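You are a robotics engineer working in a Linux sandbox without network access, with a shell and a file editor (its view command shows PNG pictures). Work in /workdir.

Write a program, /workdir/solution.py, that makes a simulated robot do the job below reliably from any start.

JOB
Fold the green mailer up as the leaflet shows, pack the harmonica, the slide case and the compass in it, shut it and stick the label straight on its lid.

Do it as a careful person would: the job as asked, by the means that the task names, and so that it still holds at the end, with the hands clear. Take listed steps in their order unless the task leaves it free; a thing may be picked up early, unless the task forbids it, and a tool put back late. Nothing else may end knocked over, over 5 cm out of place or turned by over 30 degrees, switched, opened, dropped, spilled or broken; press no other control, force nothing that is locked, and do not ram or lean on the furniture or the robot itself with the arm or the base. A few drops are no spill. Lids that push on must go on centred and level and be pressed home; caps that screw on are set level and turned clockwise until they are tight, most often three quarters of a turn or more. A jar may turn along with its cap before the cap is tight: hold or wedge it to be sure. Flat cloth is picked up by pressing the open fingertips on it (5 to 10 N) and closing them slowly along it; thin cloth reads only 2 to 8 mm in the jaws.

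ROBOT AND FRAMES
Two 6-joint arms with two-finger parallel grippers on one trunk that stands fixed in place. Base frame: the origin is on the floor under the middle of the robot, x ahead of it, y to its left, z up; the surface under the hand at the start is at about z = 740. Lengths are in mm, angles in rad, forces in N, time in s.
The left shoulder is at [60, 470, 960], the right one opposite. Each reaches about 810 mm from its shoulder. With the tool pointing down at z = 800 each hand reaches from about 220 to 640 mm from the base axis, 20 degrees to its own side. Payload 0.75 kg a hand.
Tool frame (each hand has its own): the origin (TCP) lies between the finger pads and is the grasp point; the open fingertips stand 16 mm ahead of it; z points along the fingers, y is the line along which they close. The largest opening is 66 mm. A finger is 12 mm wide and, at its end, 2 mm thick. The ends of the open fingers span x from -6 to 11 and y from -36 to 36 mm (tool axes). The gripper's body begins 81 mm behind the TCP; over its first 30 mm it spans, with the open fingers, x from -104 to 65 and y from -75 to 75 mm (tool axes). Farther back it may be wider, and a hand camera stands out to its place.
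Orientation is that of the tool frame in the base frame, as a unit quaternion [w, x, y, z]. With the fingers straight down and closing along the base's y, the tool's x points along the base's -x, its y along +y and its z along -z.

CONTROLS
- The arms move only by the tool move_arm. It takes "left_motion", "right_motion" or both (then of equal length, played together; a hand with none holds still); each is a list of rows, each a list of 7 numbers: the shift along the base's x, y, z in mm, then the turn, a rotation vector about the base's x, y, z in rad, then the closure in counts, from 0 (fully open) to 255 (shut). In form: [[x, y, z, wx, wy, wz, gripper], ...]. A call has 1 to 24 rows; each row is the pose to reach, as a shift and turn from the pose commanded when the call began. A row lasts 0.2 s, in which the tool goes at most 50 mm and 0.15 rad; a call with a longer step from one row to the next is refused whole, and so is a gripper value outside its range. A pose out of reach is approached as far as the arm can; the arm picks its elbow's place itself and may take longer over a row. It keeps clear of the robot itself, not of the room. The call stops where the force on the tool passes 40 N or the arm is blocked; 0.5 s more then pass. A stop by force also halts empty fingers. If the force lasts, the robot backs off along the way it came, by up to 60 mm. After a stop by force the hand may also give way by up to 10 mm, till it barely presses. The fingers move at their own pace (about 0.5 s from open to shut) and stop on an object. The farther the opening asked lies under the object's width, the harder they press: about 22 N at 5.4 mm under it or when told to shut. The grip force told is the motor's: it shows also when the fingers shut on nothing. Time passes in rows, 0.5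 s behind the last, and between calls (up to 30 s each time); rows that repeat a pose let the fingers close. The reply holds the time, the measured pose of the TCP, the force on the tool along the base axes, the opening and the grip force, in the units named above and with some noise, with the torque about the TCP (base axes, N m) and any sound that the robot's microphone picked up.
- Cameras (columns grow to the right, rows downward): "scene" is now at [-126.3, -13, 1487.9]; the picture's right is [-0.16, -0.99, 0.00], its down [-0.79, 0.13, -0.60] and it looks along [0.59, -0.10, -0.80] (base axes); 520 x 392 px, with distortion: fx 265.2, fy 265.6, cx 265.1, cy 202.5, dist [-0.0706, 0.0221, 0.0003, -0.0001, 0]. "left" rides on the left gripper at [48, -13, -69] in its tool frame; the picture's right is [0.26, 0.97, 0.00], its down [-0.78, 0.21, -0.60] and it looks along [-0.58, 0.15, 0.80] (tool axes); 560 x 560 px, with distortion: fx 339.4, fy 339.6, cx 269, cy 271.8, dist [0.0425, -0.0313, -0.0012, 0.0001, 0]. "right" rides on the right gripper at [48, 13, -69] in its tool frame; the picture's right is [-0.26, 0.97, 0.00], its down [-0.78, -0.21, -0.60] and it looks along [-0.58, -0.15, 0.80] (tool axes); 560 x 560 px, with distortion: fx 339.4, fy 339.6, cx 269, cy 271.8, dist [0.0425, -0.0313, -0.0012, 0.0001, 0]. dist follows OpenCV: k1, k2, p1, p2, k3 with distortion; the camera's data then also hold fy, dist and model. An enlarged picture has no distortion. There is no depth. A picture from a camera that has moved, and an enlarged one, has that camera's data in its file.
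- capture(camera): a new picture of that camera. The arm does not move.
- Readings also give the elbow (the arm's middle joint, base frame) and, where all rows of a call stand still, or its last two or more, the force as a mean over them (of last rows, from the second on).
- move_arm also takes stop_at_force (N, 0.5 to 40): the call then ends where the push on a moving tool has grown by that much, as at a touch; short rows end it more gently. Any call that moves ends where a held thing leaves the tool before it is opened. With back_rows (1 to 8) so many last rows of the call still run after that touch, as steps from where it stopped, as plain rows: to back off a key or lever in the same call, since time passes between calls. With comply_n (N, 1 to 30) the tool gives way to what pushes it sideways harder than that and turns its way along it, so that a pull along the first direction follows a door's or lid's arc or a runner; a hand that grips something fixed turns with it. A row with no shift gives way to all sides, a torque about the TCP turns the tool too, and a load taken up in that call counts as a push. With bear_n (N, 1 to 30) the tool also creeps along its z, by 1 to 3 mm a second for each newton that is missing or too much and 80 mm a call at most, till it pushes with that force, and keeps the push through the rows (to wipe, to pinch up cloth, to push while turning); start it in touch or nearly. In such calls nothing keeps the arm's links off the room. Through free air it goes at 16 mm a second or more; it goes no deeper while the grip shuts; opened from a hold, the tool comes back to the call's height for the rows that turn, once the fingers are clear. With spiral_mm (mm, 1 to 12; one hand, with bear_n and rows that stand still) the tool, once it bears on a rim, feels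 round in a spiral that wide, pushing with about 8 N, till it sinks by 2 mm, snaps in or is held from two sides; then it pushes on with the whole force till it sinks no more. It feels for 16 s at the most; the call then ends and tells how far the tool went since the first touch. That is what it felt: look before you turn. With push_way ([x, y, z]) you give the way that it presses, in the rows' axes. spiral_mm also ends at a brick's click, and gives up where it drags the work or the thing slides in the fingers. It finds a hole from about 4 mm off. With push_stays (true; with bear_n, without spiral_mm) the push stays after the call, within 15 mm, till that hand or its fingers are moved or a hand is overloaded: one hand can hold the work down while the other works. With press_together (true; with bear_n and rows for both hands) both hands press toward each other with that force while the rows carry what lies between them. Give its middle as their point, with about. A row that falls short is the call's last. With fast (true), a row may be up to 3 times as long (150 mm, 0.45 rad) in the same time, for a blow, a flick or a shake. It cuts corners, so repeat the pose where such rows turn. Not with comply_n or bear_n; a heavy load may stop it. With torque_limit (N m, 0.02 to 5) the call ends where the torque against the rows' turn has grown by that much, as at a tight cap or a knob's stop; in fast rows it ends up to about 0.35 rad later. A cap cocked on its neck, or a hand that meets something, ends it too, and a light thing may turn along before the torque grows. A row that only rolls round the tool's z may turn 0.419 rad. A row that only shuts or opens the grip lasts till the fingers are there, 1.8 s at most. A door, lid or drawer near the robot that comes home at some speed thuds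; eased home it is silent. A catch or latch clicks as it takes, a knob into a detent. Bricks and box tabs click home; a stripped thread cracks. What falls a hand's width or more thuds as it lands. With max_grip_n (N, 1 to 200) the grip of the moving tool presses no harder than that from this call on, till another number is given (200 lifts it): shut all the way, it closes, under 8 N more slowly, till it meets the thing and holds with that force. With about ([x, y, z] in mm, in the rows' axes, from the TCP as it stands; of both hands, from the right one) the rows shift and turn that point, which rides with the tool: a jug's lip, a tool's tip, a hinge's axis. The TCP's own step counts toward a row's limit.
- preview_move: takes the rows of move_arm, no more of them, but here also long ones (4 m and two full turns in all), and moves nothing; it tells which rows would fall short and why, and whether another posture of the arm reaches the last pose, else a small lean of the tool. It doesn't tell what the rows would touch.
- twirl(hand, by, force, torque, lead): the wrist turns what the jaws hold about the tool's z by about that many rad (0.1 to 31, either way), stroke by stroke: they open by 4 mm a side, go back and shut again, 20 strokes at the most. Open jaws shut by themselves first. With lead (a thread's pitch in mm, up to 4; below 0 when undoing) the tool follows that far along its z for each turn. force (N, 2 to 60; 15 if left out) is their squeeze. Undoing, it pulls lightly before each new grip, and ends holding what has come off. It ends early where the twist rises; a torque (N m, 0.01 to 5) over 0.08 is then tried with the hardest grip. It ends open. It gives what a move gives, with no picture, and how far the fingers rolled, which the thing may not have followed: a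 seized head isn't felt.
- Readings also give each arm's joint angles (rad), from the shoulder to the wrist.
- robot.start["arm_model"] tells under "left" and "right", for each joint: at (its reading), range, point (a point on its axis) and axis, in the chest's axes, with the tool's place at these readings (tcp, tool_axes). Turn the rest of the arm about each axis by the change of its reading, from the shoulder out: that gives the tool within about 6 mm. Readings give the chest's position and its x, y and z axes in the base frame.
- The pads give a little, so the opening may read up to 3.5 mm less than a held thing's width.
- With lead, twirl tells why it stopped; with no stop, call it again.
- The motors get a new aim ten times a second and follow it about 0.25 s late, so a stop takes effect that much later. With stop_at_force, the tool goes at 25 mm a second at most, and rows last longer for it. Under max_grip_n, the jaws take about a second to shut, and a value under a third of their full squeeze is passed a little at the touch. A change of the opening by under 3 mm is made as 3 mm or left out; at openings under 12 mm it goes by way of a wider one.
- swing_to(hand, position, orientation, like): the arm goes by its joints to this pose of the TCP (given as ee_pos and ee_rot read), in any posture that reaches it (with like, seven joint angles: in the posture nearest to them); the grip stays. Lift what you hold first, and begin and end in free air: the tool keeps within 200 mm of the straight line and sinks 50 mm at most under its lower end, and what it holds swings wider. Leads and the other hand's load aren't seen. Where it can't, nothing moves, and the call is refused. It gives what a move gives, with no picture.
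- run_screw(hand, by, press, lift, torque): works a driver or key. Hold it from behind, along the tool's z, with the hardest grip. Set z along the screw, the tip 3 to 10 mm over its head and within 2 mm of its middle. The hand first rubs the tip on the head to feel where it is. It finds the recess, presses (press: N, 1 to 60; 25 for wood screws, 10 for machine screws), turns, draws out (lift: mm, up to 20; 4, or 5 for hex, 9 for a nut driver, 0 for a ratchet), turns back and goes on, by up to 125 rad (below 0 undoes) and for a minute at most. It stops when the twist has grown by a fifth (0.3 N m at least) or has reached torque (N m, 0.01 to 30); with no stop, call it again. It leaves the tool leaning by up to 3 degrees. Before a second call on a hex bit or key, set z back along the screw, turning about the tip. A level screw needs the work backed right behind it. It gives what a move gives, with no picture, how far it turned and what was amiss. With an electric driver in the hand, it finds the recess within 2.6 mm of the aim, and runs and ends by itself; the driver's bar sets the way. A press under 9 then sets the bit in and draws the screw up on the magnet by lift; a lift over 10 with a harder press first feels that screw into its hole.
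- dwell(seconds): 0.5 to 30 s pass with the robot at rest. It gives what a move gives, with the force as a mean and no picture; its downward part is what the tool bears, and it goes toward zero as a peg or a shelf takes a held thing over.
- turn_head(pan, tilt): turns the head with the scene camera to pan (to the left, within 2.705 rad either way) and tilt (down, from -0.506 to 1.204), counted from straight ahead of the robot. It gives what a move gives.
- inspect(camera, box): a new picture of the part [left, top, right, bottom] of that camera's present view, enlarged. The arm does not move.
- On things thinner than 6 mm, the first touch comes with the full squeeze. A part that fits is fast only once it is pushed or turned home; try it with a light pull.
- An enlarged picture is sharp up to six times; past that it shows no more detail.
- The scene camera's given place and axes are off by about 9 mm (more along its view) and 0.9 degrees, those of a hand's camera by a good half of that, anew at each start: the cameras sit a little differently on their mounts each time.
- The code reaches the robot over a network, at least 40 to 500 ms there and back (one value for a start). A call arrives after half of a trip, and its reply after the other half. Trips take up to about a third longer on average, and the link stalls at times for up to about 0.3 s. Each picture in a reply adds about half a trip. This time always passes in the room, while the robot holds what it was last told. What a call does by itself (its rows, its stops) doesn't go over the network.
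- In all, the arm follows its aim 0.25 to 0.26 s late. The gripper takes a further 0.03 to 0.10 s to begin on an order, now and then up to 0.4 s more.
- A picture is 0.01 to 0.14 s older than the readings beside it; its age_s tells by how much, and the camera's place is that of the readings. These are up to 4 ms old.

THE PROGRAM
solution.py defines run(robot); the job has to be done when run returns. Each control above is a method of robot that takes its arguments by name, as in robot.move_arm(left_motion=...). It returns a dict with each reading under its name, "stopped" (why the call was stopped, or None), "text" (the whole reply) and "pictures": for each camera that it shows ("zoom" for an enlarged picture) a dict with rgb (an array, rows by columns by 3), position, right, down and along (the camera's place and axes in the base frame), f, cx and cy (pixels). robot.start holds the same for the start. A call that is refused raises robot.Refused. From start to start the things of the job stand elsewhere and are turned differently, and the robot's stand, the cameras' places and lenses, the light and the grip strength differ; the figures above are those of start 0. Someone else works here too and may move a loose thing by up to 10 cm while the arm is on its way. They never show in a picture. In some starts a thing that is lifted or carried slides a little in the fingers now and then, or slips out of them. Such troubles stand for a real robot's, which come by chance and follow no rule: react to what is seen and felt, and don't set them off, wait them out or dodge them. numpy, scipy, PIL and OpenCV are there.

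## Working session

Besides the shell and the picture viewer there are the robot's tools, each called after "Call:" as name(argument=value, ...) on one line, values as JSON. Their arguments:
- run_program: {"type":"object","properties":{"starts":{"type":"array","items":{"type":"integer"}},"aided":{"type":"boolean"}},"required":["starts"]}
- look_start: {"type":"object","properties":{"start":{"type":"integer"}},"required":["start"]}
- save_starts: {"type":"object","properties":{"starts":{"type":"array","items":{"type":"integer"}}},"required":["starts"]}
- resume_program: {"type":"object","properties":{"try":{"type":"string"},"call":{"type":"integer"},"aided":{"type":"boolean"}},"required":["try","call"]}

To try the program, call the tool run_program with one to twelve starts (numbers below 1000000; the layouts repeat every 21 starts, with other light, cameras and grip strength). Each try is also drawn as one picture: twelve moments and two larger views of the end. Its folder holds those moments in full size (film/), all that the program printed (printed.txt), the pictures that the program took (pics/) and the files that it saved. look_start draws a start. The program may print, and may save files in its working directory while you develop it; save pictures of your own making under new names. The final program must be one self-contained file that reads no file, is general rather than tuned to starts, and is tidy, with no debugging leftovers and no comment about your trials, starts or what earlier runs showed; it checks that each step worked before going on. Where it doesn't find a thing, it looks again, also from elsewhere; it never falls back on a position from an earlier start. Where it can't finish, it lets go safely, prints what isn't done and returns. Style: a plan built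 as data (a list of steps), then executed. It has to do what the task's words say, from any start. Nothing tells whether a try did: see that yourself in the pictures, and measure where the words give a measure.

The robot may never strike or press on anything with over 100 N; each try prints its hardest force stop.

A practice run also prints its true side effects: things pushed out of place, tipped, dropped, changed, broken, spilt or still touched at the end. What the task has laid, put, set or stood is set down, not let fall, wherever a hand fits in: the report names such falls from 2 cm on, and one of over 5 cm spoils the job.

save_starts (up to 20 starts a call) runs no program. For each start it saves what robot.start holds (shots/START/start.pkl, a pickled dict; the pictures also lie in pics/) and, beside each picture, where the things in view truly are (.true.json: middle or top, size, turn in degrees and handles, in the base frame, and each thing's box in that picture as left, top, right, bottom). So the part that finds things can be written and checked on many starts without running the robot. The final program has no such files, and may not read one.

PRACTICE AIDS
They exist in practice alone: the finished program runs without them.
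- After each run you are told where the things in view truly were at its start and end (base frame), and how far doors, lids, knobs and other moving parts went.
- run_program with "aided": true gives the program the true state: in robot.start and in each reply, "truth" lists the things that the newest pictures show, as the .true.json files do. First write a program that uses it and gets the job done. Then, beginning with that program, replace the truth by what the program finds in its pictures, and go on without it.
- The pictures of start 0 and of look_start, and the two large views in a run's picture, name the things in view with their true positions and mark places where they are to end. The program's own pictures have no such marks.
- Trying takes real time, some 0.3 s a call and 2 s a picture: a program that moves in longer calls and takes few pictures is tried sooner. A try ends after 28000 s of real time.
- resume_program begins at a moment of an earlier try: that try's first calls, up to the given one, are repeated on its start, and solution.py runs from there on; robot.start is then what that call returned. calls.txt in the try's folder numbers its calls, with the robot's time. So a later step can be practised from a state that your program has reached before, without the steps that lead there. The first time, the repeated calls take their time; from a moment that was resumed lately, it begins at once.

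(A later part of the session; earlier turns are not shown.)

```bash
cd /workdir && cat src/50_job.py src/55_survey.py src/60_handling.py src/65_walls.py src/90_plan.py
```

```text
# ---------------------------------------------------------------- the robot at its table

class Job:
    """The robot and what it knows of the table. Aims are given in the mailer's frame."""

    def __init__(self, robot):
        self.robot, self.rig = robot, Rig(robot)
        self.state = {"x": 350, "y": 0, "yaw": -90, **dict.fromkeys(FOLDS, 0)}
        self.scene, self.scene_error = None, np.zeros(6)
        self.things, self.leaflet = {}, np.zeros((0, 3))
        self.load = {LEFT: (), RIGHT: ()}

    @property
    def pose(self):
        return np.array([self.state["x"], self.state["y"], np.radians(self.state["yaw"])])

    @pose.setter
    def pose(self, pose):
        self.state.update(x=pose[0], y=pose[1], yaw=np.degrees(pose[2]))

    def overview(self):
        self.scene = self.robot.capture(camera="scene")["pictures"]["scene"]
        return nudged(self.scene, self.scene_error)

    def zoom(self, points, margin=30):
        """An enlarged scene picture of these points and margin mm around them."""
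        view = nudged(self.scene, self.scene_error)
        pixels = project(view, points)
        border = margin * view["f"] / np.linalg.norm(np.mean(points, 0) - view["position"])
        box = np.clip([pixels.min(0) - border, pixels.max(0) + border], 0, view["rgb"].shape[1::-1])
        reply = self.robot.inspect(camera="scene", box=[int(v) for v in box.ravel()])
        return nudged(reply["pictures"]["zoom"], self.scene_error)

    def hand_picture(self, side):
        arm = self.rig.arms[side]
        return hand_view(side, arm.joints, self.robot.capture(camera=HAND[side])["pictures"][HAND[side]], arm.errors)

    def search(self):
        """Find the mailer anew in the whole scene."""
        tracker = Tracker(self.overview())
        self.state = tracker.refine(tracker.jump(tracker.jump(self.state)), dict(x=30, y=30, yaw=10), (4, 4, 2, 1))

    def look(self, *changed, **spread):
        """Update the mailer's pose and folds. The changed folds may be anywhere; spread tells
        by how many degrees others may have moved."""
        spread = {"x": 10, "y": 10, "yaw": 5, **dict.fromkeys(changed, 10), **spread}
        for _ in range(3):
            tracker = Tracker(self.zoom(card_points(self.pose, self.state)))
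            state = self.state
            for name in changed:
                state = tracker.scan(state, name, range(0, 190 if "roll" in name else 125, 8))
            state = tracker.refine(state, spread)
            if tracker.misfit(state) < .1:
                self.state = state
                return
            self.search()
        raise Failed("the mailer is not to be made out")

    def zoom_on(self, corners, height):
        return self.zoom(at_height(lattice(*np.transpose(corners), [0])[:, :2], TABLE + height), 0)

    def scan_table(self, find, height, first_areas):
        """What find(view, corners) gives first, in these areas and then all over the table."""
        tiles = [around((x, y), 190) for x in (370, 620) for y in (-400, 400, -150, 150, -600, 600)]
        for corners in [*first_areas, *tiles]:
            found = find(self.zoom_on(corners, height), corners)
            if found is not None:
                return found
        return None

    def locate_item(self, name):
        known = [self.things[n] for n in (name, "board") if n in self.things]
        block = self.scan_table(lambda view, corners: find_item(view, name, corners, .72), BOARD_TOP,
                                [around(thing.pose, 180) for thing in known])
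        if block is None:
            raise Failed(f"the {name} is not to be found")
        self.things[name] = block
        return block

    def locate_label(self):
        label = self.scan_table(find_label, FEEDER_SIZE[2], [around(self.things["feeder"].pose, 150)]
                                if "feeder" in self.things else [around((400, 330), 190)])
        if label is None:
            raise Failed("the label is not to be found")
        self.things["feeder"] = feeder_under(label)
        return label

    def locate_things(self):
        view = self.overview()
        self.leaflet, board = leaflet_points(view), find_board(view)
        if board:
            self.things["board"] = board
        self.locate_label()
        for name in ITEMS:
            self.locate_item(name)

    def surroundings(self):
        return np.vstack([self.leaflet, *[thing.points() for thing in self.things.values()]])

    def obstacles(self):
        return np.vstack([card_points(self.pose, self.state), self.surroundings()])

    def go(self, side, aim, bent_up=False):
        """Take a hand through free air to an aim in the base frame."""
        stops = Router(self.rig, side, self.obstacles(), self.load[side]).route(postures(side, aim)[bent_up])
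        for start, end in zip(stops, stops[1:]):
            for joints in np.linspace(start, end, int(abs(end - start).max() / .9) + 2)[1:]:
                self.rig.swing(side, joints)

    def park(self, *sides):
        for side in sides or HAND:
            if np.linalg.norm(self.rig.arms[side].aim.tip - home(side).tip) > 1:
                self.go(side, home(side))

    def travel(self, side, aim, bent_up=False):
        self.go(side, aim.based(self.pose), bent_up)

    def here(self, side):
        return self.rig.arms[side].aim.seen_from(self.pose)

    def together(self, ways, **options):
        return self.rig.move({side: [aim.based(self.pose) for aim in aims] for side, aims in ways.items()}, **options)

    def move(self, side, *aims, **options):
        return self.together({side: aims}, **options)

    def push(self, side, *aims, **options):
        """Move one hand while the other, which holds the mailer down, pushes back against it."""
        holder = self.here(-side)
        answers = [holder.pushing([-.8 * aim.force[0], -.8 * aim.force[1], holder.force[2]]) for aim in aims]
        return self.together({side: aims, -side: answers}, **options)


# ---------------------------------------------------------------- step: get to know the room

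Viewpoint = namedtuple("Viewpoint", "swivel tilt roll ahead aside distance")
VIEWPOINTS = [Viewpoint(*v) for v in (
    (20, 15, 0, 60, 80, 330), (70, 10, -50, 0, 40, 300), (80, 35, 40, 60, 60, 260), (45, 0, 70, 40, 100, 330),
    (90, 25, -100, 20, 120, 260), (60, 30, 0, -20, 150, 220), (30, 20, -130, 40, 120, 300))]


def view_aim(side, pose, view):
    axes = rot_z(side * view.swivel) @ rot_y(-view.tilt) @ rot_z(-side * view.roll) @ DOWN
    target = np.array([pose[0] + view.ahead, pose[1] - side * view.aside, TABLE])
    tip = target - axes @ (view.distance * unit([-.35, -.1 * side, .93]) + [48, 0, -69] - TIP)
    tip[0] = max(tip[0], 290)
    inward = unit((shoulder(side) - tip) * [1, 1, 0])
    aims = [Aim(tip + d * inward, axes) for d in range(0, 200, 10)]
    return next((aim for aim in aims if freedom(side, [aim]) > 14), None)


def survey(job):
    """Find the blank and the things, and learn the arms' and cameras' errors from views of the blank."""
    job.park(RIGHT, LEFT)
    job.rig.read(job.robot.turn_head(pan=0.0, tilt=.95))
    job.search()
    job.look()
    job.locate_things()
    first_pose, sightings = job.pose, []
    for side in HAND:
        arm = job.rig.arms[side]
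        for viewpoint in VIEWPOINTS:
            aim = view_aim(side, job.pose, viewpoint)
            if aim is None:
                continue
            job.go(side, aim)
            view = job.robot.capture(camera=HAND[side])["pictures"][HAND[side]]
            match = match_outline(hand_view(side, arm.joints, view, arm.errors), job.pose, (.08, 15))
            if match:
                sightings.append((side, arm.joints, view, match))
                job.pose = solve_errors(job.rig, sightings, job.pose, first_pose)
        job.park(side)
        if sum(s[0] == side for s in sightings) < 4:
            raise Failed("too few views of the blank")
    pose, job.pose = job.pose, first_pose
    job.look()
    if np.linalg.norm((job.pose - first_pose) * [1, 1, 200]) > 3:
        raise Failed("the blank was moved")
    job.pose = pose
    for _ in range(2):
        match = match_outline(job.zoom(card_points(pose, {})), pose, (.02, 10))
        if match is None:
            raise Failed("the blank is not to be made out")
        job.scene_error = job.scene_error + match.change
    job.locate_things()


# ---------------------------------------------------------------- holding and moving the mailer

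SQUARE = -np.pi / 2
ACROSS, DEEP = np.eye(3)[:2]


def leaning(azimuth, tilt, roll):
    """Fingers down, with the hand's body tilted towards an azimuth and rolled about the fingers."""
    return rot_z(azimuth) @ rot_y(tilt) @ tool_axes(-UP, -DEEP) @ rot_z(roll)


def sideways(tilt, bracket_in_front=False):
    """Fingers down and closing across the mailer, with the hand's body tilted to the right."""
    return leaning(0, tilt, -90 if bracket_in_front else 90)


def by_finger(point, axes, width, towards, force=(0, 0, 0)):
    """The aim that puts at a point the one fingertip which lies towards that side of the hand."""
    return Aim(point - axes[:, 1] * np.sign(axes[:, 1] @ towards) * width / 2, axes, width, force)


def on_card(x, y, axes):
    """The shut fingertips in touch with card that lies on the table."""
    return Aim(np.array([x, y, CARD + 6 * abs(axes[2, 0]) + 2 * abs(axes[2, 1])]), axes, 0)


def press_on(job, aims, force, approach=100 * UP):
    """Bring each hand down on its aim and keep it pressing."""
    for side, aim in aims.items():
        job.travel(side, aim.shifted(approach))
    job.together({s: [a.shifted(.7 * approach), a.shifted(.06 * approach)] for s, a in aims.items()})
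    job.together({s: [a, a.pushing(-force * UP)] for s, a in aims.items()}, step=3)


def lift_off(job, *sides, approach=100 * UP):
    eased = {side: job.here(side).pushing((0, 0, 0)) for side in sides}
    job.together({side: [aim, aim.shifted(approach)] for side, aim in eased.items()})


def wrist_bend(job, side, aims):
    """Whether these aims are better reached with the wrist bent up."""
    based = [aim.based(job.pose) for aim in aims]
    return freedom(side, based, True) > freedom(side, based, False)


UNDER_LID = np.array([0, -45, 130])


def floor_brace(side):
    """Both open fingertips on the middle of the floor, clear of the upright lid."""
    return Aim(np.array([0, -6, 4.0]), rot_x(12) @ sideways(0, True), OPEN).mirrored(side)


def sliding_grips(job):
    """Where to press to slide the mailer, how hard and from where to come. Two hands can turn it."""
    if job.state["lid"] > 70:
        return {RIGHT: Aim(np.array([0, 0, 60.0]), leaning(0, 20, 0), OPEN)}, 14, 70 * UP
    if max(job.state["left outer"], job.state["right outer"]) > 15:
        return {RIGHT: floor_brace(RIGHT)}, 22, UNDER_LID
    x, y = (75, 70) if job.state["back"] < 10 else (125, -10)
    square = rot_z(-90 - job.state["yaw"])
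    grips = {side: on_card(x, y, sideways(25)).mirrored(side) for side in HAND}
    return {side: aim._replace(axes=square @ aim.axes) for side, aim in grips.items()}, 12, 90 * UP


class Crowding:
    """Rates places of the mailer by how close they bring it, and hands at work on it, to the
    things, the trunk and the ends of the joints. The work is a list of (side, aims)."""

    def __init__(self, job, work):
        self.work, self.tree = work, cKDTree(job.surroundings())
        self.card = to_local(job.pose, card_points(job.pose, job.state))[::2]
        aims = [aim for _, aims in work for aim in aims]
        self.centres = np.vstack([a.tip + (hand_balls(a.width)[:, :3] - TIP) @ a.axes.T for a in aims])
        self.radii = np.tile(hand_balls(0)[:, 3], len(aims))

    def of_card(self, pose):
        return max(0, 15 - self.tree.query(to_world(pose, self.card), distance_upper_bound=15)[0].min()) ** 2

    def __call__(self, pose):
        room = (free_room(self.tree, to_world(pose, self.centres)) - self.radii).min()
        free = min(max(freedom(side, [a.based(pose) for a in aims], bent_up) for bent_up in (False, True))
                   for side, aims in self.work)
        return self.of_card(pose) + max(0, 12 - room) ** 2 + max(0, 12 - free) ** 2


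def slide_mailer(job, goal, crowding):
    grips, force, approach = sliding_grips(job)
    start, middle = job.pose, (job.pose + goal) / 2
    detours = [np.r_[middle[:2] + (dx, dy), yaw] for dx in (0, -30) for dy in (0, -30, 30)
               for yaw in (middle[2], start[2], goal[2])]
    path = min((np.vstack([np.linspace(start, via, 5)[:-1], np.linspace(via, goal, 5)]) for via in detours),
               key=lambda poses: sum(map(crowding.of_card, poses)) + np.linalg.norm(poses[4] - middle) / 3)
    press_on(job, grips, force, approach)
    ways = {}
    for side, grip in grips.items():
        tips = np.array([to_world(pose, grip.tip) for pose in path])
        ways[side] = [grip.based(start)._replace(tip=b, force=force * (.3 * unit(b - a + 1e-6 * UP) - UP))
                      for a, b in zip(tips, tips[1:])]
    job.rig.move(ways, step=10)
    job.pose = goal
    lift_off(job, *grips, approach=approach)
    job.park()


def make_room(job, *work):
    """With the hands out of the way, see where the mailer is, and slide it to where there is room
    for the work."""
    job.park()
    for _ in range(4):
        job.look()
        crowding, turnable = Crowding(job, work), len(sliding_grips(job)[0]) == 2
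        askew = turnable and abs(job.pose[2] - SQUARE) > np.radians(6)
        if not askew and crowding(job.pose) < 20:
            return
        places = lattice(range(345, 420, 10), range(-120, 121, 10), [SQUARE if turnable else job.pose[2]])
        costs = [crowding(place) + np.linalg.norm(place - job.pose) / 20 for place in places]
        if not askew and min(costs) > .6 * crowding(job.pose) - 10:
            return
        slide_mailer(job, places[np.argmin(costs)], crowding)
    raise Failed("the mailer does not slide to a free place")


def demand(condition, complaint):
    if not condition:
        raise Failed(complaint)


# ---------------------------------------------------------------- steps: front wall, back wall, ears

class Flat(namedtuple("Flat", "hinge outward length axes")):
    """A panel that lies on the table, and the open hand whose outer finger works at its cut edge."""

    def at(self, angle, beyond=0, off=-1, press=0, lift=0):
        cos, sin = cos_sin(angle)
        along, normal = cos * self.outward + sin * UP, cos * UP - sin * self.outward
        point = [*self.hinge, CARD / 2 + 6 * abs(self.axes[2, 0])] + (self.length + beyond) * along + off * normal
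        return by_finger(point, self.axes, OPEN, self.outward, lift * normal - press * along)


def pry(job, side, flat, top):
    """Stand a finger on the table, press it against the cut edge and take the edge up along its arc."""
    beside = flat.at(0, 8)
    job.travel(side, beside.shifted(70 * UP))
    job.move(side, beside.shifted(50 * UP), beside.shifted(6 * UP))
    job.move(side, beside, beside.pushing(-5 * UP), step=2.5)
    job.push(side, flat.at(0, 6, press=2, lift=-4), flat.at(0, press=12, lift=-4), step=2.5)
    job.push(side, *[flat.at(a, press=np.interp(a, (0, 40), (12, 9)), lift=1) for a in np.linspace(0, top, 9)], step=5)
    job.rig.wait(5)
    job.push(side, flat.at(.7 * top, press=4), flat.at(.5 * top, 4), flat.at(.4 * top, 14), step=10)


FRONT_WALL = Flat((30, -56.5), -DEEP, 58.8, rot_y(10) @ rot_x(5) @ leaning(0, 0, 180))
FRONT_HOLD = on_card(-3, 19, leaning(148, 38, 150))
BACK_EAR = Flat((95, 82), ACROSS, 53, sideways(10))
BACK_HOLD = on_card(0, 20, leaning(258, 28, 170))
EAR_HOLD = on_card(-24, 9, leaning(240, 20, 148))


def behind_front(angle, force=0):
    cos, sin = cos_sin(min(angle, 90))
    return FRONT_WALL.at(angle, -8 * sin, -2 - 8 * cos, force * cos, force)


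def front_work():
    return [(RIGHT, [FRONT_WALL.at(0, 8), behind_front(90), behind_front(140)]), (LEFT, [FRONT_HOLD])]


def square_blank(job):
    make_room(job, *front_work(), *back_work())


def raise_front(job):
    make_room(job, *front_work())
    press_on(job, {LEFT: FRONT_HOLD}, 18)
    job.look()
    if job.state["front"] < 18:
        pry(job, RIGHT, FRONT_WALL, 65)
        job.look("front")
        demand(job.state["front"] > 18, "the front wall did not come up")
    else:
        job.travel(RIGHT, behind_front(job.state["front"]).shifted(70 * UP - 14 * DEEP))
    start = job.state["front"]
    job.move(RIGHT, behind_front(start).shifted(-12 * DEEP).opened(OPEN), step=12)
    job.push(RIGHT, *[behind_front(a, 4) for a in np.linspace(start, 140, 11)], step=8)
    job.rig.wait(20)
    job.push(RIGHT, *[behind_front(a) for a in np.linspace(130, 68, 5)], step=10)
    job.move(RIGHT, job.here(RIGHT).shifted(60 * UP))
    job.state["front"] = 80
    lift_off(job, LEFT)
    job.park()
    job.look("front")
    demand(job.state["front"] > 70, "the front wall does not stand")


def round_back(angle, swing, dip, width, x, radius=43, force=(0, 0, 0)):
    """The jaws round the back wall's right end, with the lower finger behind it."""
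    rot, shift = fold_frames({"back": angle})["back"]
    (cos_swing, sin_swing), (cos_dip, sin_dip) = cos_sin(swing), cos_sin(dip)
    axes = (rot_x(-max(0, angle - 125) / 2) @ rot
            @ tool_axes([-cos_dip * cos_swing, -cos_dip * sin_swing, -sin_dip], UP))
    point = rot @ [x, 56.5 + radius, 0 if width else CARD / 2] + shift
    return Aim(point + axes[:, 1] * width / 2, axes, width, rot @ force)


def pinching_back(angle, down=0):
    return round_back(angle, 34, (85 - angle) / 10, 0, 82).pushing(-down * UP)


UNDER_BACK_EAR = [round_back(0, 0, 30, OPEN, x, radius).shifted(z * UP)
                  for x, radius, z in ((175, 35, 110), (160, 35, 30), (145, 38, 5))]


def back_work():
    return [(RIGHT, [BACK_EAR.at(0, 8)]), (LEFT, [BACK_HOLD]),
            (RIGHT, [*UNDER_BACK_EAR, round_back(65, 10, 16, 45, 96), pinching_back(85), pinching_back(146)])]


def raise_back(job):
    """The lid hangs on the back wall's edge, so a finger gets under the wall by way of its ear."""
    make_room(job, *back_work())
    press_on(job, {LEFT: BACK_HOLD}, 18)
    job.look()
    if job.state["back"] < 15 and job.state["right back ear"] < 22:
        pry(job, RIGHT, BACK_EAR, 66)
        job.move(RIGHT, BACK_EAR.at(26, 35).shifted(70 * UP))
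        job.look("right back ear")
        demand(job.state["right back ear"] > 18, "the back ear did not come up")
    job.travel(RIGHT, UNDER_BACK_EAR[0], wrist_bend(job, RIGHT, back_work()[-1][1]))
    job.move(RIGHT, *UNDER_BACK_EAR, step=20)
    job.rig.settle(RIGHT)
    job.move(RIGHT, round_back(0, 0, 30, OPEN, 110, 40).shifted(3 * UP),
             round_back(4, 0, 30, OPEN, 98, force=(-3, 0, 1)), step=6)
    job.move(RIGHT, round_back(20, 0, 28, 60, 96, force=(-2, 0, 5)), round_back(65, 10, 16, 45, 96, force=(-2, 0, 5)),
             step=6, turn=.06)
    job.rig.wait(5)
    job.move(RIGHT, round_back(22, 0, 22, 45, 100), round_back(22, 0, 22, 45, 82, 41), step=8, turn=.08)
    job.move(RIGHT, *[round_back(*shape, 82, force=(0, 0, 2.5)) for shape in (
        (45, 6, 20, 40), (60, 15, 14, 35), (75, 26, 6, 28), (85, 34, 0, 22))], step=6, turn=.06)
    job.move(RIGHT, pinching_back(85), hold=4, max_grip_n=22)
    job.state.update({"back": 82, "right back ear": 10})
    demand(1.5 < job.rig.arms[RIGHT].width < 7, "the back wall is not between the fingers")
    job.move(RIGHT, pinching_back(85, 8))
    lift_off(job, LEFT, approach=70 * UP)
    job.park(LEFT)
    job.move(RIGHT, *[pinching_back(a, np.interp(a, (120, 146), (8, 13))) for a in np.linspace(85, 146, 8)],
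             step=6, turn=.06)
    job.rig.wait(20)
    job.move(RIGHT, *[pinching_back(a, 5) for a in np.linspace(140, 88, 5)], pinching_back(87), step=6, turn=.06)
    job.move(RIGHT, pinching_back(87).opened(30), hold=1, max_grip_n=200)
    job.move(RIGHT, job.here(RIGHT).backed(90))
    job.park()
    job.look("back", "right back ear", front=4, lid=3)
    demand(job.state["back"] > 70, "the back wall does not stand")


def behind_ear(state, side, wall, angle, out=36, off=-4):
    """The shut fingers behind an ear that stands at this angle."""
    swing = (135 - angle) / 145
    axes, y = (leaning(30 * swing - 14, 55, 0), 84.5) if wall == "back" else (leaning(3 - 17 * swing, 45, 0), -84.5)
    name = f"right {wall} ear"
    return Aim(on_panel({**state, name: angle}, name, 95 + out, y, off), axes, 0).mirrored(side)


def fold_ears(job, side):
    outward = side * ACROSS
    make_room(job, (-side, [EAR_HOLD.mirrored(side)]),
              *[(side, [behind_ear(job.state, side, wall, a, 45, -14) for a in (-10, 140)]) for wall in ("back", "front")])
    press_on(job, {-side: EAR_HOLD.mirrored(side)}, 15, 110 * UP)
    job.look()
    names = [part(side, wall + " ear") for wall in ("back", "front")]
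    for wall, name in zip(("back", "front"), names):
        def behind(*place):
            return behind_ear(job.state, side, wall, *place)

        start = job.state[name]
        if start > 65:
            continue
        clear = behind(start - 10, 45, -14)
        job.travel(side, clear.shifted(45 * outward + 80 * UP), wrist_bend(job, side, [clear, behind(140)]))
        job.move(side, clear.shifted(35 * outward + 45 * UP), clear)
        job.move(side, *map(behind, np.linspace(start, 138, 10)), step=9)
        job.rig.wait(16)
        clear = behind(70, 36, -14)
        job.move(side, *map(behind, np.linspace(138, 80, 4)), clear, clear.shifted(45 * outward + 60 * UP), step=14)
        job.state[name] = 79
    lift_off(job, -side, approach=110 * UP)
    job.park()
    job.look(*names, front=5, back=5)
    demand(min(job.state[name] for name in names) > 60, "an ear is not folded in")


# ---------------------------------------------------------------- the plan

def let_go(job):
    """Ease both hands, open them a little, draw them back and park them."""
    for side, arm in job.rig.arms.items():
        eased = arm.aim.pushing((0, 0, 0)).opened(max(arm.aim.width, min(OPEN, arm.width + 12)))
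        if eased.tip[2] < TABLE + 200:
            job.rig.move({side: [eased]}, hold=2, max_grip_n=200)
            job.rig.move({side: [eased.backed(40), eased.backed(70).shifted(40 * UP)]}, step=15)
    job.park()


Step = namedtuple("Step", "aim action arguments", defaults=((),))
PLAN = [
    Step("find the things and calibrate", survey),
    Step("square the blank", square_blank),
    Step("raise the front wall", raise_front),
    Step("raise the back wall", raise_back),
    Step("fold the right ears in", fold_ears, (RIGHT,)),
    Step("fold the left ears in", fold_ears, (LEFT,)),
]
TRIES = 3


def carry_out(job, step):
    for _ in range(TRIES):
        try:
            step.action(job, *step.arguments)
            return True
        except (Failed, job.robot.Refused) as trouble:
            print(f"Trouble while trying to {step.aim}: {trouble}")
        try:
            let_go(job)
        except (Failed, job.robot.Refused) as trouble:
            print(f"Trouble while letting go: {trouble}")
    return False


def run(robot):
    job = Job(robot)
    for number, step in enumerate(PLAN):
        if not carry_out(job, step):
            print("Not done:", "; ".join(step.aim for step in PLAN[number:]))
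            return
    print("The mailer is folded, packed, shut and labelled.")
```

```bash
cd /workdir && cat dev/harness.py dev/build.py solution.py dev/logs.py dev/sheet.py
```

```text
"""logging proxy, truth comparison and snapshots round the program in src/"""
import sys,pickle,re,copy,traceback,time; sys.path.insert(0,'/workdir/dev')
import numpy as np, build
P=build.module(write=False)
np.set_printoptions(precision=1,suppress=True,linewidth=200)
NAMES={'front wall':'front','back wall':'back','lid':'lid','tuck flap':'flap'}
for h in ('left','right'):
    NAMES.update({h+' front ear':h+' front ear',h+' back ear':h+' back ear',h+' outer wall':h+' outer',h+' lid wing':h+' wing',h+' wall top':h+' rim',h+' inner wall':h+' inner'})
def ab(k): return {'front':'F','back':'B','lid':'L','flap':'T'}.get(k) or (k[0]+'t' if k.endswith('rim') else ''.join(w[0] for w in k.split()))
class Proxy:
    def __init__(s,robot,n=0):
        s.r=robot; s.start=robot.start; s.Refused=robot.Refused; s.n=n; s.log=[]; s.T={}; s.job=None; s.last=dict(robot.start); s.out=open('trace.txt','w'); s.pics=0; s.truth(robot.start)
    def truth(s,r):
        for t in r.get('truth') or []: s.T[t['name'].replace('green mailer ','')]={**t,'n':s.n}
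    def trace(s,*a): print(s.n,*a,file=s.out,flush=True)
    def __getattr__(s,name):
        def call(**kw):
            fr=[f for f in traceback.extract_stack() if f.filename=='prog' or f.filename.endswith('solution.py')]
            where='>'.join('%s:%d'%(f.name,f.lineno) for f in fr if f.name not in('run','send','play','move','together','push','set_order','swing','go','travel','call','<module>','attempt','carry_out'))
            r=getattr(s.r,name)(**kw); s.n+=1; s.truth(r); s.last.update(r); J=s.job
            e=dict(n=s.n,name=name,where=where,time=r.get('time'),text=r['text'],T=copy.deepcopy(s.T) if r.get('truth') else None,pictures={k:{a:b for a,b in v.items() if a!='rgb'} for k,v in r.get('pictures',{}).items()},kw={k:v for k,v in kw.items() if 'motion' not in k})
            if J is not None:
                e.update(state=dict(J.state),scene_error=J.scene_error,errors={k:a.errors for k,a in J.rig.arms.items()},joints={k:np.delete(s.last[h+'_joint angles'],2) for k,h in P.HAND.items()},things=dict((k,tuple(v)) for k,v in J.things.items()),leaflet=J.leaflet[:,0].min(initial=999),shift=getattr(J,'shift',None))
            s.log.append(e)
            extra=' | '.join(l for l in r['text'].split('\n') if l.startswith(('stopped','heard')) or 'out of reach' in l).replace('; the commanded pose is now the measured one','')
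            if name in('move_arm','dwell') and J is not None:
                t=''
                for k,h in P.HAND.items():
                    if name=='dwell' or h+'_motion' in kw:
                        a=copy.copy(J.rig.arms[k]); a.read(r); Rb=P.frame(J.pose)[0]; tip=a.true_aim().tip
                        t+=' |%s %s e%s f%s w%.0f/%.0f'%(h[0],P.to_local(J.pose,tip).round().astype(int),(Rb.T@(tip-a.aim.tip)).round(1),(Rb.T@r[h+'_ft_force']).round().astype(int),r[h+'_width'],r[h+'_grasp_force'])
                s.trace('%.0f'%r['time'],where,t,extra)
            elif name!='swing_to' or extra: s.trace(name,where,extra)
            if extra and 'left the tool' not in extra and 'click' not in extra: print(s.n,where,extra[:150])
            return r
        return call
    def true_state(s):
        o={NAMES[k]:t['now'] for k,t in s.T.items() if k in NAMES and t['n']==s.n and 'now' in t}
        t=s.T.get('green mailer')
        if t: o.update(x=t['centre'][0],y=t['centre'][1],yaw=t['yaw'],tilt=t['tilt'])
        return o
    def compare(s,state):
        o=s.true_state(); sh=getattr(s.job,'shift',np.zeros(3))
        t='%.0f,%.0f,%.1f'%tuple(state[k] for k in P.POSE)
        if 'x' not in o: return t+' '+' '.join('%s=%.0f'%(ab(k),state[k]) for k in P.FOLDS if abs(state[k])>3)
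        t+=' d%s%s '%((np.array([state[k]-o[k] for k in P.POSE])-sh),' TILT%d'%o['tilt'] if o['tilt'] else '')
        for k in P.FOLDS:
            w='%d+%d'%(o.get(k[:-4]+'rim',-1),o.get(k[:-4]+'inner',-1)) if 'roll' in k else '%d'%o[k] if k in o else '?'
            if abs(state[k])>3 or w not in('?','0','-1','1','0+0','-1+-1','2','-2'): t+='%s=%.0f/%s '%(ab(k),state[k],w)
        return t
def start(robot,resume=None):
    """returns the job; resume=(run folder, call)"""
    px=Proxy(robot,resume[1] if resume else 0)
    if resume:
        job=P.Job.__new__(P.Job); job.__dict__.update(pickle.load(open('/workdir/runs/%s/snap_%d.pkl'%resume,'rb'))); job.robot=job.rig.robot=px
        for h in P.HAND.values():
            if h+'_width' not in px.last: px.last.update(job.last)
    else: job=P.Job(px)
    px.job=job; return job
def snap(job,tag=''):
    px=job.robot; job.robot=job.rig.robot=None; job.last={k:v for k,v in px.last.items() if k not in('pictures','arm_model')}
    pickle.dump(dict(job.__dict__),open('snap_%d.pkl'%px.n,'wb')); job.robot=job.rig.robot=px; px.trace('SNAP',tag)
def finish(job): pickle.dump(job.robot.log,open('log.pkl','wb'))
_look=P.Job.look
def look(job,*a,**k):
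    _look(job,*a,**k); job.robot.trace('LOOK',job.robot.compare(job.state))
P.Job.look=look
def peek(job,tag=''):
    job.zoom(P.card_points(job.pose,job.state),70); o=job.robot.true_state()
    t=' '.join('%s=%d'%(ab(k) if k not in('x','y','yaw','tilt') else k,v) for k,v in o.items() if abs(v)>=2); job.robot.trace('PEEK',tag,t); return t
P.peek=peek
def true_pose(job):
    import blank
    T={k:v for k,v in job.robot.T.items() if v['n']==job.robot.n}; T['green mailer']=job.robot.T['green mailer']; p=blank.truepose(T); return np.array([p[0],p[1],np.degrees(p[2])])
def main(robot,resume=None,first=0,last=99,tries=None,before=None):
    job=start(robot,resume); px=job.robot
    if tries: P.TRIES=tries
    try:
        if before: before(job)
        for i,step in enumerate(P.PLAN):
            if not first<=i<=last: continue
            snap(job,'%d %s'%(i,step.aim)); n=px.n; ok=P.carry_out(job,step)
            if i==0 and ok:
                job.look()
                if px.T: job.shift=np.array([job.state[k] for k in P.POSE])-true_pose(job)
            line=[l for l in open('trace.txt') if ' LOOK ' in l][-1].split('LOOK')[1].strip()
            px.trace('END',i,step.aim,ok,line)
            if not ok: print('FAILED',i,step.aim,'@%d'%n,line); break
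        else: print('ok to',min(last,len(P.PLAN)-1),'@%d'%px.n,line)
        snap(job,'end')
    finally: finish(job)
import glob,sys,types,linecache
def source(): return ''.join(open(f).read() for f in sorted(glob.glob('/workdir/src/[0-9]*.py')))
def module(write=True):
    src=source() if write else open('/workdir/dev/prog.py').read()
    if write: open('/workdir/dev/prog.py','w').write(src)
    m=types.ModuleType('prog'); sys.modules['prog']=m; linecache.cache['prog']=(len(src),None,src.splitlines(True),'prog'); exec(compile(src,'prog','exec'),m.__dict__); return m
if __name__=='__main__': module(); print('built',len(source().splitlines()),'lines')
import sys; sys.path.insert(0,'/workdir/dev')
from harness import *
def run(robot): main(robot,tries=1)
import sys,glob,pickle,cv2,os; sys.path.insert(0,'/workdir/dev')
import numpy as np, build
P=build.module(); np.set_printoptions(precision=1,suppress=True,linewidth=200)
def pictures(run):
    """log entries that carry a picture taken on purpose, with rgb"""
    L=pickle.load(open('/workdir/runs/%s/log.pkl'%run,'rb')); F=sorted(glob.glob('/workdir/runs/%s/pics/*.png'%run)); out=[]
    E=[(e,k) for e in L for k in e['pictures']]
    for (e,k),f in zip(E[::-1],F[::-1]):
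        assert f.endswith(k+'.png'),(f,k)
        out.append({**e,'kind':k,'file':f,'view':{**e['pictures'][k],'rgb':cv2.imread(f)[...,::-1].copy()}})
    return out[::-1]
def fixed(e):
    c=e['kw']['camera']
    if c=='scene': return P.nudged(e['view'],e['scene_error'])
    s=-1 if c=='left' else 1
    return P.hand_view(s,e['joints'][s],e['view'],e['errors'][s])
import cv2,numpy as np,glob,sys,os
# usage: sheet.py out cols scale files...
def sheet(out,cols,scale,files):
    ims=[]
    for f in files:
        im=cv2.imread(f); im=cv2.resize(im,None,fx=scale,fy=scale,interpolation=cv2.INTER_AREA if scale<1 else cv2.INTER_CUBIC)
        cv2.putText(im,os.path.basename(f)[:-4],(3,14),0,0.5,(0,255,255),1); ims.append(im)
    H=max(i.shape[0] for i in ims);W=max(i.shape[1] for i in ims)
    rows=-(-len(ims)//cols);S=np.zeros((rows*H,cols*W,3),np.uint8)
    for k,im in enumerate(ims): S[k//cols*H:k//cols*H+im.shape[0],k%cols*W:k%cols*W+im.shape[1]]=im
    cv2.imwrite(out,S)
if __name__=='__main__': sheet(sys.argv[1],int(sys.argv[2]),float(sys.argv[3]),sys.argv[4:])
```

Call:
run_program(starts=[11,0,3,6], aided=true)

```text
start 11: the program ran to its end; ended at 155 s after 103 calls; force stops 0; side effects: none; picture: runs/072_start11/film.png
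truly, at the start (base frame, mm): green mailer middle [356.0, -4.0, 741.0], turned -90.0 degrees; harmonica middle [379.0, -297.0, 757.0], turned 5.0 degrees; green mailer inside top [360.0, -4.0, 743.0], turned -90.0 degrees; slide case middle [365.0, -468.0, 756.0], turned 6.0 degrees; compass middle [402.0, -382.0, 756.0], turned -18.0 degrees; label middle [367.0, 372.0, 815.0], turned -97.0 degrees; green mailer front wall middle [271.0, -4.0, 741.0], turned to 0.0 degrees (shut 90.0, open 0.0); green mailer left front ear middle [272.0, 116.0, 741.0], turned to -0.0 degrees (shut 90.0, open 0.0); green mailer left outer wall middle [357.0, 123.0, 741.0], turned to -0.0 degrees (shut 90.0, open 0.0); green mailer right front ear middle [271.0, -123.0, 741.0], turned to -0.0 degrees (shut 90.0, open 0.0); green mailer back wall middle [442.0, -5.0, 741.0], turned to -0.0 degrees (shut 90.0, open 0.0); green mailer right outer wall middle [355.0, -132.0, 741.0], turned to -0.0 degrees (shut 90.0, open 0.0); green mailer left wall top middle [357.0, 156.0, 741.0], turned to 0.0 degrees (shut 90.0, open 0.0); green mailer left back ear middle [441.0, 115.0, 741.0], turned to 0.0 degrees (shut 90.0, open 0.0); green mailer right wall top middle [355.0, -164.0, 741.0], turned to 0.0 degrees (shut 90.0, open 0.0); green mailer left inner wall middle [357.0, 187.0, 741.0], turned to 0.0 degrees (shut 90.0, open 0.0)
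truly, at the end (base frame, mm): green mailer middle [386.0, 1.0, 741.0], turned -89.0 degrees; harmonica middle [379.0, -297.0, 757.0], turned 5.0 degrees; green mailer inside top [390.0, 2.0, 743.0], turned -89.0 degrees; slide case middle [365.0, -468.0, 756.0], turned 6.0 degrees; compass middle [402.0, -382.0, 756.0], turned -18.0 degrees; label middle [367.0, 372.0, 815.0], turned -97.0 degrees; label feeder middle [412.0, 366.0, 777.0], turned -97.0 degrees; keepsake board middle [382.0, -382.0, 744.0], turned 2.0 degrees; green mailer left inner wall middle [383.0, 193.0, 742.0], turned to 0.0 degrees (shut 90.0, open 0.0); green mailer right inner wall middle [388.0, -190.0, 742.0], turned to -0.0 degrees (shut 90.0, open 0.0); green mailer left wall top middle [384.0, 161.0, 742.0], turned to 0.0 degrees (shut 90.0, open 0.0); green mailer right wall top middle [388.0, -158.0, 742.0], turned to -0.0 degrees (shut 90.0, open 0.0); green mailer right front ear middle [303.0, -119.0, 742.0], turned to 0.1 degrees (shut 90.0, open 0.0); green mailer left front ear middle [300.0, 120.0, 742.0], turned to 0.0 degrees (shut 90.0, open 0.0); green mailer left outer wall middle [384.0, 129.0, 742.0], turned to 0.1 degrees (shut 90.0, open 0.0); green mailer right outer wall middle [387.0, -126.0, 742.0], turned to 0.0 degrees (shut 90.0, open 0.0)
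truly, parts that move: green mailer front wall turns from 90 (shut) to 0 (open) degrees: 0 at the start, 0 to 0 on the way, 0 at the end; green mailer left front ear turns from 90 (shut) to 0 (open) degrees: -0 at the start, -0 to -0 on the way, 0 at the end; green mailer left outer wall turns from 90 (shut) to 0 (open) degrees: -0 at the start, -0 to 0.1 on the way, 0.1 at the end; green mailer right front ear turns from 90 (shut) to 0 (open) degrees: -0 at the start, -0 to 0.1 on the way, 0.1 at the end; green mailer back wall turns from 90 (shut) to 0 (open) degrees: -0 at the start, -0 to -0 on the way, 0 at the end; green mailer right outer wall turns from 90 (shut) to 0 (open) degrees: -0 at the start, -0 to 0.1 on the way, 0 at the end; green mailer left wall top turns from 90 (shut) to 0 (open) degrees: 0 at the start, 0 to 0 on the way, 0 at the end; green mailer left back ear turns from 90 (shut) to 0 (open) degrees: 0 at the start, 0 to 0.1 on the way, 0.1 at the end
Trouble while trying to raise the front wall: the front wall did not come up
FAILED 2 raise the front wall @78 377,1,-89.2 d[-0.4 -0.2 -0.1] lr=0/0+-1

start 0: the program ran to its end; ended at 180 s after 122 calls; force stops 0; side effects: none; picture: runs/072_start0/film.png
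truly, at the start (base frame, mm): green mailer middle [363.0, -69.0, 741.0], turned -113.0 degrees; harmonica middle [482.0, -531.0, 757.0], turned -179.0 degrees; green mailer inside top [367.0, -71.0, 743.0], turned -113.0 degrees; slide case middle [508.0, -362.0, 756.0], turned -178.0 degrees; compass middle [465.0, -445.0, 756.0], turned 158.0 degrees; label middle [400.0, 259.0, 815.0], turned -92.0 degrees; green mailer front wall middle [285.0, -36.0, 741.0], turned to 0.0 degrees (shut 90.0, open 0.0); green mailer left front ear middle [333.0, 74.0, 741.0], turned to -0.0 degrees (shut 90.0, open 0.0); green mailer left outer wall middle [413.0, 48.0, 741.0], turned to -0.0 degrees (shut 90.0, open 0.0); green mailer right front ear middle [239.0, -147.0, 741.0], turned to -0.0 degrees (shut 90.0, open 0.0); green mailer left wall top middle [426.0, 78.0, 741.0], turned to 0.0 degrees (shut 90.0, open 0.0); green mailer right outer wall middle [314.0, -187.0, 741.0], turned to -0.0 degrees (shut 90.0, open 0.0); green mailer back wall middle [442.0, -103.0, 741.0], turned to -0.0 degrees (shut 90.0, open 0.0); green mailer left inner wall middle [438.0, 107.0, 741.0], turned to 0.0 degrees (shut 90.0, open 0.0); green mailer left back ear middle [488.0, 8.0, 741.0], turned to 0.0 degrees (shut 90.0, open 0.0); green mailer right wall top middle [301.0, -216.0, 741.0], turned to 0.0 degrees (shut 90.0, open 0.0)
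truly, at the end (base frame, mm): green mailer middle [371.0, -32.0, 742.0], turned -92.0 degrees; harmonica middle [482.0, -531.0, 757.0], turned -179.0 degrees; green mailer inside top [375.0, -32.0, 743.0], turned -92.0 degrees; slide case middle [508.0, -362.0, 756.0], turned -178.0 degrees; compass middle [465.0, -445.0, 756.0], turned 158.0 degrees; label middle [400.0, 259.0, 815.0], turned -92.0 degrees; label feeder middle [445.0, 258.0, 777.0], turned -92.0 degrees; keepsake board middle [485.0, -446.0, 744.0], turned 178.0 degrees; green mailer right inner wall middle [365.0, -224.0, 742.0], turned to -0.0 degrees (shut 90.0, open 0.0); green mailer right wall top middle [366.0, -192.0, 742.0], turned to -0.0 degrees (shut 90.0, open 0.0); green mailer right front ear middle [283.0, -149.0, 742.0], turned to 0.0 degrees (shut 90.0, open 0.0); green mailer left inner wall middle [378.0, 160.0, 742.0], turned to -0.0 degrees (shut 90.0, open 0.0); green mailer right outer wall middle [367.0, -159.0, 742.0], turned to 0.1 degrees (shut 90.0, open 0.0); green mailer left wall top middle [377.0, 128.0, 742.0], turned to -0.0 degrees (shut 90.0, open 0.0); green mailer right back ear middle [451.0, -155.0, 742.0], turned to 0.1 degrees (shut 90.0, open 0.0); green mailer left front ear middle [291.0, 91.0, 742.0], turned to 0.0 degrees (shut 90.0, open 0.0)
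truly, parts that move: green mailer front wall turns from 90 (shut) to 0 (open) degrees: 0 at the start, 0 to 0.1 on the way, 0.1 at the end; green mailer left front ear turns from 90 (shut) to 0 (open) degrees: -0 at the start, -0 to -0 on the way, 0 at the end; green mailer left outer wall turns from 90 (shut) to 0 (open) degrees: -0 at the start, -0 to 0.2 on the way, 0.1 at the end; green mailer right front ear turns from 90 (shut) to 0 (open) degrees: -0 at the start, -0 to -0 on the way, 0 at the end; green mailer left wall top turns from 90 (shut) to 0 (open) degrees: 0 at the start, 0 to 0 on the way, -0 at the end; green mailer right outer wall turns from 90 (shut) to 0 (open) degrees: -0 at the start, -0 to 0.1 on the way, 0.1 at the end; green mailer back wall turns from 90 (shut) to 0 (open) degrees: -0 at the start, -0 to -0 on the way, 0 at the end; green mailer left inner wall turns from 90 (shut) to 0 (open) degrees: 0 at the start, 0 to 0 on the way, -0 at the end
Trouble while trying to raise the front wall: the front wall did not come up
FAILED 2 raise the front wall @96 368,-27,-91.9 d[-0.5  0.7  0.2] lr=0/0+-1

start 3: the program ran to its end; ended at 178 s after 113 calls; force stops 0; side effects: none; picture: runs/072_start3/film.png
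truly, at the start (base frame, mm): green mailer middle [341.0, -36.0, 741.0], turned -76.0 degrees; harmonica middle [459.0, -432.0, 757.0], turned 110.0 degrees; green mailer inside top [345.0, -35.0, 743.0], turned -76.0 degrees; slide case middle [628.0, -401.0, 756.0], turned 111.0 degrees; compass middle [535.0, -388.0, 756.0], turned 87.0 degrees; label middle [419.0, 265.0, 815.0], turned -90.0 degrees; green mailer right inner wall middle [388.0, -222.0, 741.0], turned to 0.0 degrees (shut 90.0, open 0.0); green mailer right wall top middle [380.0, -191.0, 741.0], turned to 0.0 degrees (shut 90.0, open 0.0); keepsake board middle [541.0, -407.0, 744.0], turned 107.0 degrees; green mailer right outer wall middle [372.0, -160.0, 741.0], turned to -0.0 degrees (shut 90.0, open 0.0); green mailer right front ear middle [288.0, -173.0, 741.0], turned to -0.0 degrees (shut 90.0, open 0.0); green mailer front wall middle [258.0, -57.0, 741.0], turned to 0.0 degrees (shut 90.0, open 0.0); green mailer left front ear middle [230.0, 59.0, 741.0], turned to -0.0 degrees (shut 90.0, open 0.0); green mailer left outer wall middle [310.0, 87.0, 741.0], turned to -0.0 degrees (shut 90.0, open 0.0); green mailer left wall top middle [302.0, 119.0, 741.0], turned to 0.0 degrees (shut 90.0, open 0.0); green mailer right back ear middle [452.0, -132.0, 741.0], turned to 0.0 degrees (shut 90.0, open 0.0)
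truly, at the end (base frame, mm): green mailer middle [365.0, -39.0, 742.0], turned -87.0 degrees; harmonica middle [459.0, -432.0, 757.0], turned 110.0 degrees; green mailer inside top [369.0, -39.0, 743.0], turned -87.0 degrees; slide case middle [628.0, -401.0, 756.0], turned 111.0 degrees; compass middle [535.0, -388.0, 756.0], turned 87.0 degrees; label middle [419.0, 265.0, 815.0], turned -90.0 degrees; label feeder middle [464.0, 265.0, 777.0], turned -90.0 degrees; green mailer right inner wall middle [376.0, -231.0, 742.0], turned to 0.0 degrees (shut 90.0, open 0.0); green mailer right wall top middle [374.0, -199.0, 742.0], turned to 0.0 degrees (shut 90.0, open 0.0); green mailer right front ear middle [288.0, -164.0, 742.0], turned to 0.0 degrees (shut 90.0, open 0.0); keepsake board middle [541.0, -407.0, 744.0], turned 107.0 degrees; green mailer right outer wall middle [372.0, -167.0, 742.0], turned to 0.1 degrees (shut 90.0, open 0.0); green mailer left inner wall middle [354.0, 152.0, 742.0], turned to -0.0 degrees (shut 90.0, open 0.0); green mailer left wall top middle [355.0, 120.0, 742.0], turned to -0.0 degrees (shut 90.0, open 0.0); green mailer right back ear middle [456.0, -154.0, 742.0], turned to 0.0 degrees (shut 90.0, open 0.0); green mailer left outer wall middle [357.0, 88.0, 742.0], turned to 0.0 degrees (shut 90.0, open 0.0)
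truly, parts that move: green mailer right inner wall turns from 90 (shut) to 0 (open) degrees: 0 at the start, 0 to 0 on the way, 0 at the end; green mailer right wall top turns from 90 (shut) to 0 (open) degrees: 0 at the start, 0 to 0 on the way, 0 at the end; green mailer right outer wall turns from 90 (shut) to 0 (open) degrees: -0 at the start, -0 to 0.1 on the way, 0.1 at the end; green mailer right front ear turns from 90 (shut) to 0 (open) degrees: -0 at the start, -0 to -0 on the way, 0 at the end; green mailer front wall turns from 90 (shut) to 0 (open) degrees: 0 at the start, 0 to 0.1 on the way, 0.1 at the end; green mailer left front ear turns from 90 (shut) to 0 (open) degrees: -0 at the start, -0 to -0 on the way, 0 at the end; green mailer left outer wall turns from 90 (shut) to 0 (open) degrees: -0 at the start, -0 to -0 on the way, 0 at the end; green mailer left wall top turns from 90 (shut) to 0 (open) degrees: 0 at the start, 0 to 0 on the way, -0 at the end
Trouble while trying to raise the front wall: the front wall did not come up
FAILED 2 raise the front wall @86 365,-37,-86.3 d[-0.4  0.5  0.3] lr=0/0+-1

start 6: the program ran to its end; ended at 13 s after 22 calls; force stops 0; side effects: none; picture: runs/072_start6/film.png
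truly, at the start (base frame, mm): green mailer middle [281.0, 69.0, 741.0], turned -80.0 degrees; harmonica middle [502.0, -326.0, 757.0], turned -57.0 degrees; green mailer inside top [285.0, 70.0, 743.0], turned -80.0 degrees; slide case middle [346.0, -395.0, 756.0], turned -56.0 degrees; compass middle [439.0, -386.0, 756.0], turned -80.0 degrees; label middle [358.0, 344.0, 815.0], turned -56.0 degrees; green mailer back wall middle [365.0, 85.0, 741.0], turned to -0.0 degrees (shut 90.0, open 0.0); keepsake board middle [429.0, -369.0, 744.0], turned -60.0 degrees; green mailer right back ear middle [385.0, -34.0, 741.0], turned to 0.0 degrees (shut 90.0, open 0.0); green mailer lid middle [448.0, 100.0, 741.0], turned to -0.0 degrees (shut 90.0, open 0.0); green mailer right outer wall middle [304.0, -56.0, 741.0], turned to -0.0 degrees (shut 90.0, open 0.0); green mailer left back ear middle [342.0, 202.0, 741.0], turned to 0.0 degrees (shut 90.0, open 0.0); green mailer front wall middle [197.0, 54.0, 741.0], turned to 0.0 degrees (shut 90.0, open 0.0); green mailer right lid wing middle [468.0, -7.0, 741.0], turned to 0.0 degrees (shut 90.0, open 0.0); green mailer right wall top middle [310.0, -88.0, 741.0], turned to 0.0 degrees (shut 90.0, open 0.0); green mailer left outer wall middle [258.0, 195.0, 741.0], turned to -0.0 degrees (shut 90.0, open 0.0)
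truly, at the end (base frame, mm): green mailer middle [281.0, 69.0, 741.0], turned -80.0 degrees; harmonica middle [502.0, -326.0, 757.0], turned -57.0 degrees; green mailer inside top [285.0, 70.0, 743.0], turned -80.0 degrees; slide case middle [346.0, -395.0, 756.0], turned -56.0 degrees; compass middle [439.0, -386.0, 756.0], turned -80.0 degrees; label middle [358.0, 344.0, 815.0], turned -56.0 degrees; label feeder middle [395.0, 369.0, 777.0], turned -56.0 degrees; keepsake board middle [429.0, -369.0, 744.0], turned -60.0 degrees; green mailer left inner wall middle [246.0, 258.0, 741.0], turned to 0.0 degrees (shut 90.0, open 0.0); green mailer left wall top middle [252.0, 226.0, 741.0], turned to 0.0 degrees (shut 90.0, open 0.0); green mailer left back ear middle [342.0, 202.0, 741.0], turned to 0.0 degrees (shut 90.0, open 0.0); green mailer left outer wall middle [258.0, 195.0, 741.0], turned to -0.0 degrees (shut 90.0, open 0.0); green mailer left lid wing middle [429.0, 206.0, 741.0], turned to 0.0 degrees (shut 90.0, open 0.0); green mailer right inner wall middle [315.0, -119.0, 741.0], turned to 0.0 degrees (shut 90.0, open 0.0); green mailer right wall top middle [310.0, -88.0, 741.0], turned to 0.0 degrees (shut 90.0, open 0.0); green mailer back wall middle [365.0, 85.0, 741.0], turned to -0.0 degrees (shut 90.0, open 0.0)
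truly, parts that move: green mailer back wall turns from 90 (shut) to 0 (open) degrees: -0 at the start, -0 to -0 on the way, -0 at the end; green mailer right back ear turns from 90 (shut) to 0 (open) degrees: 0 at the start, 0 to 0 on the way, 0 at the end; green mailer lid turns from 90 (shut) to 0 (open) degrees: -0 at the start, -0 to -0 on the way, -0 at the end; green mailer right outer wall turns from 90 (shut) to 0 (open) degrees: -0 at the start, -0 to -0 on the way, -0 at the end; green mailer left back ear turns from 90 (shut) to 0 (open) degrees: 0 at the start, 0 to 0 on the way, 0 at the end; green mailer front wall turns from 90 (shut) to 0 (open) degrees: 0 at the start, 0 to 0 on the way, 0 at the end; green mailer right lid wing turns from 90 (shut) to 0 (open) degrees: 0 at the start, 0 to 0 on the way, 0 at the end; green mailer right wall top turns from 90 (shut) to 0 (open) degrees: 0 at the start, 0 to 0 on the way, 0 at the end
Trouble while trying to find the things and calibrate: the label is not to be found
FAILED 0 find the things and calibrate @2 306,72,-79.7 d[24.7  3.   0.3]
```

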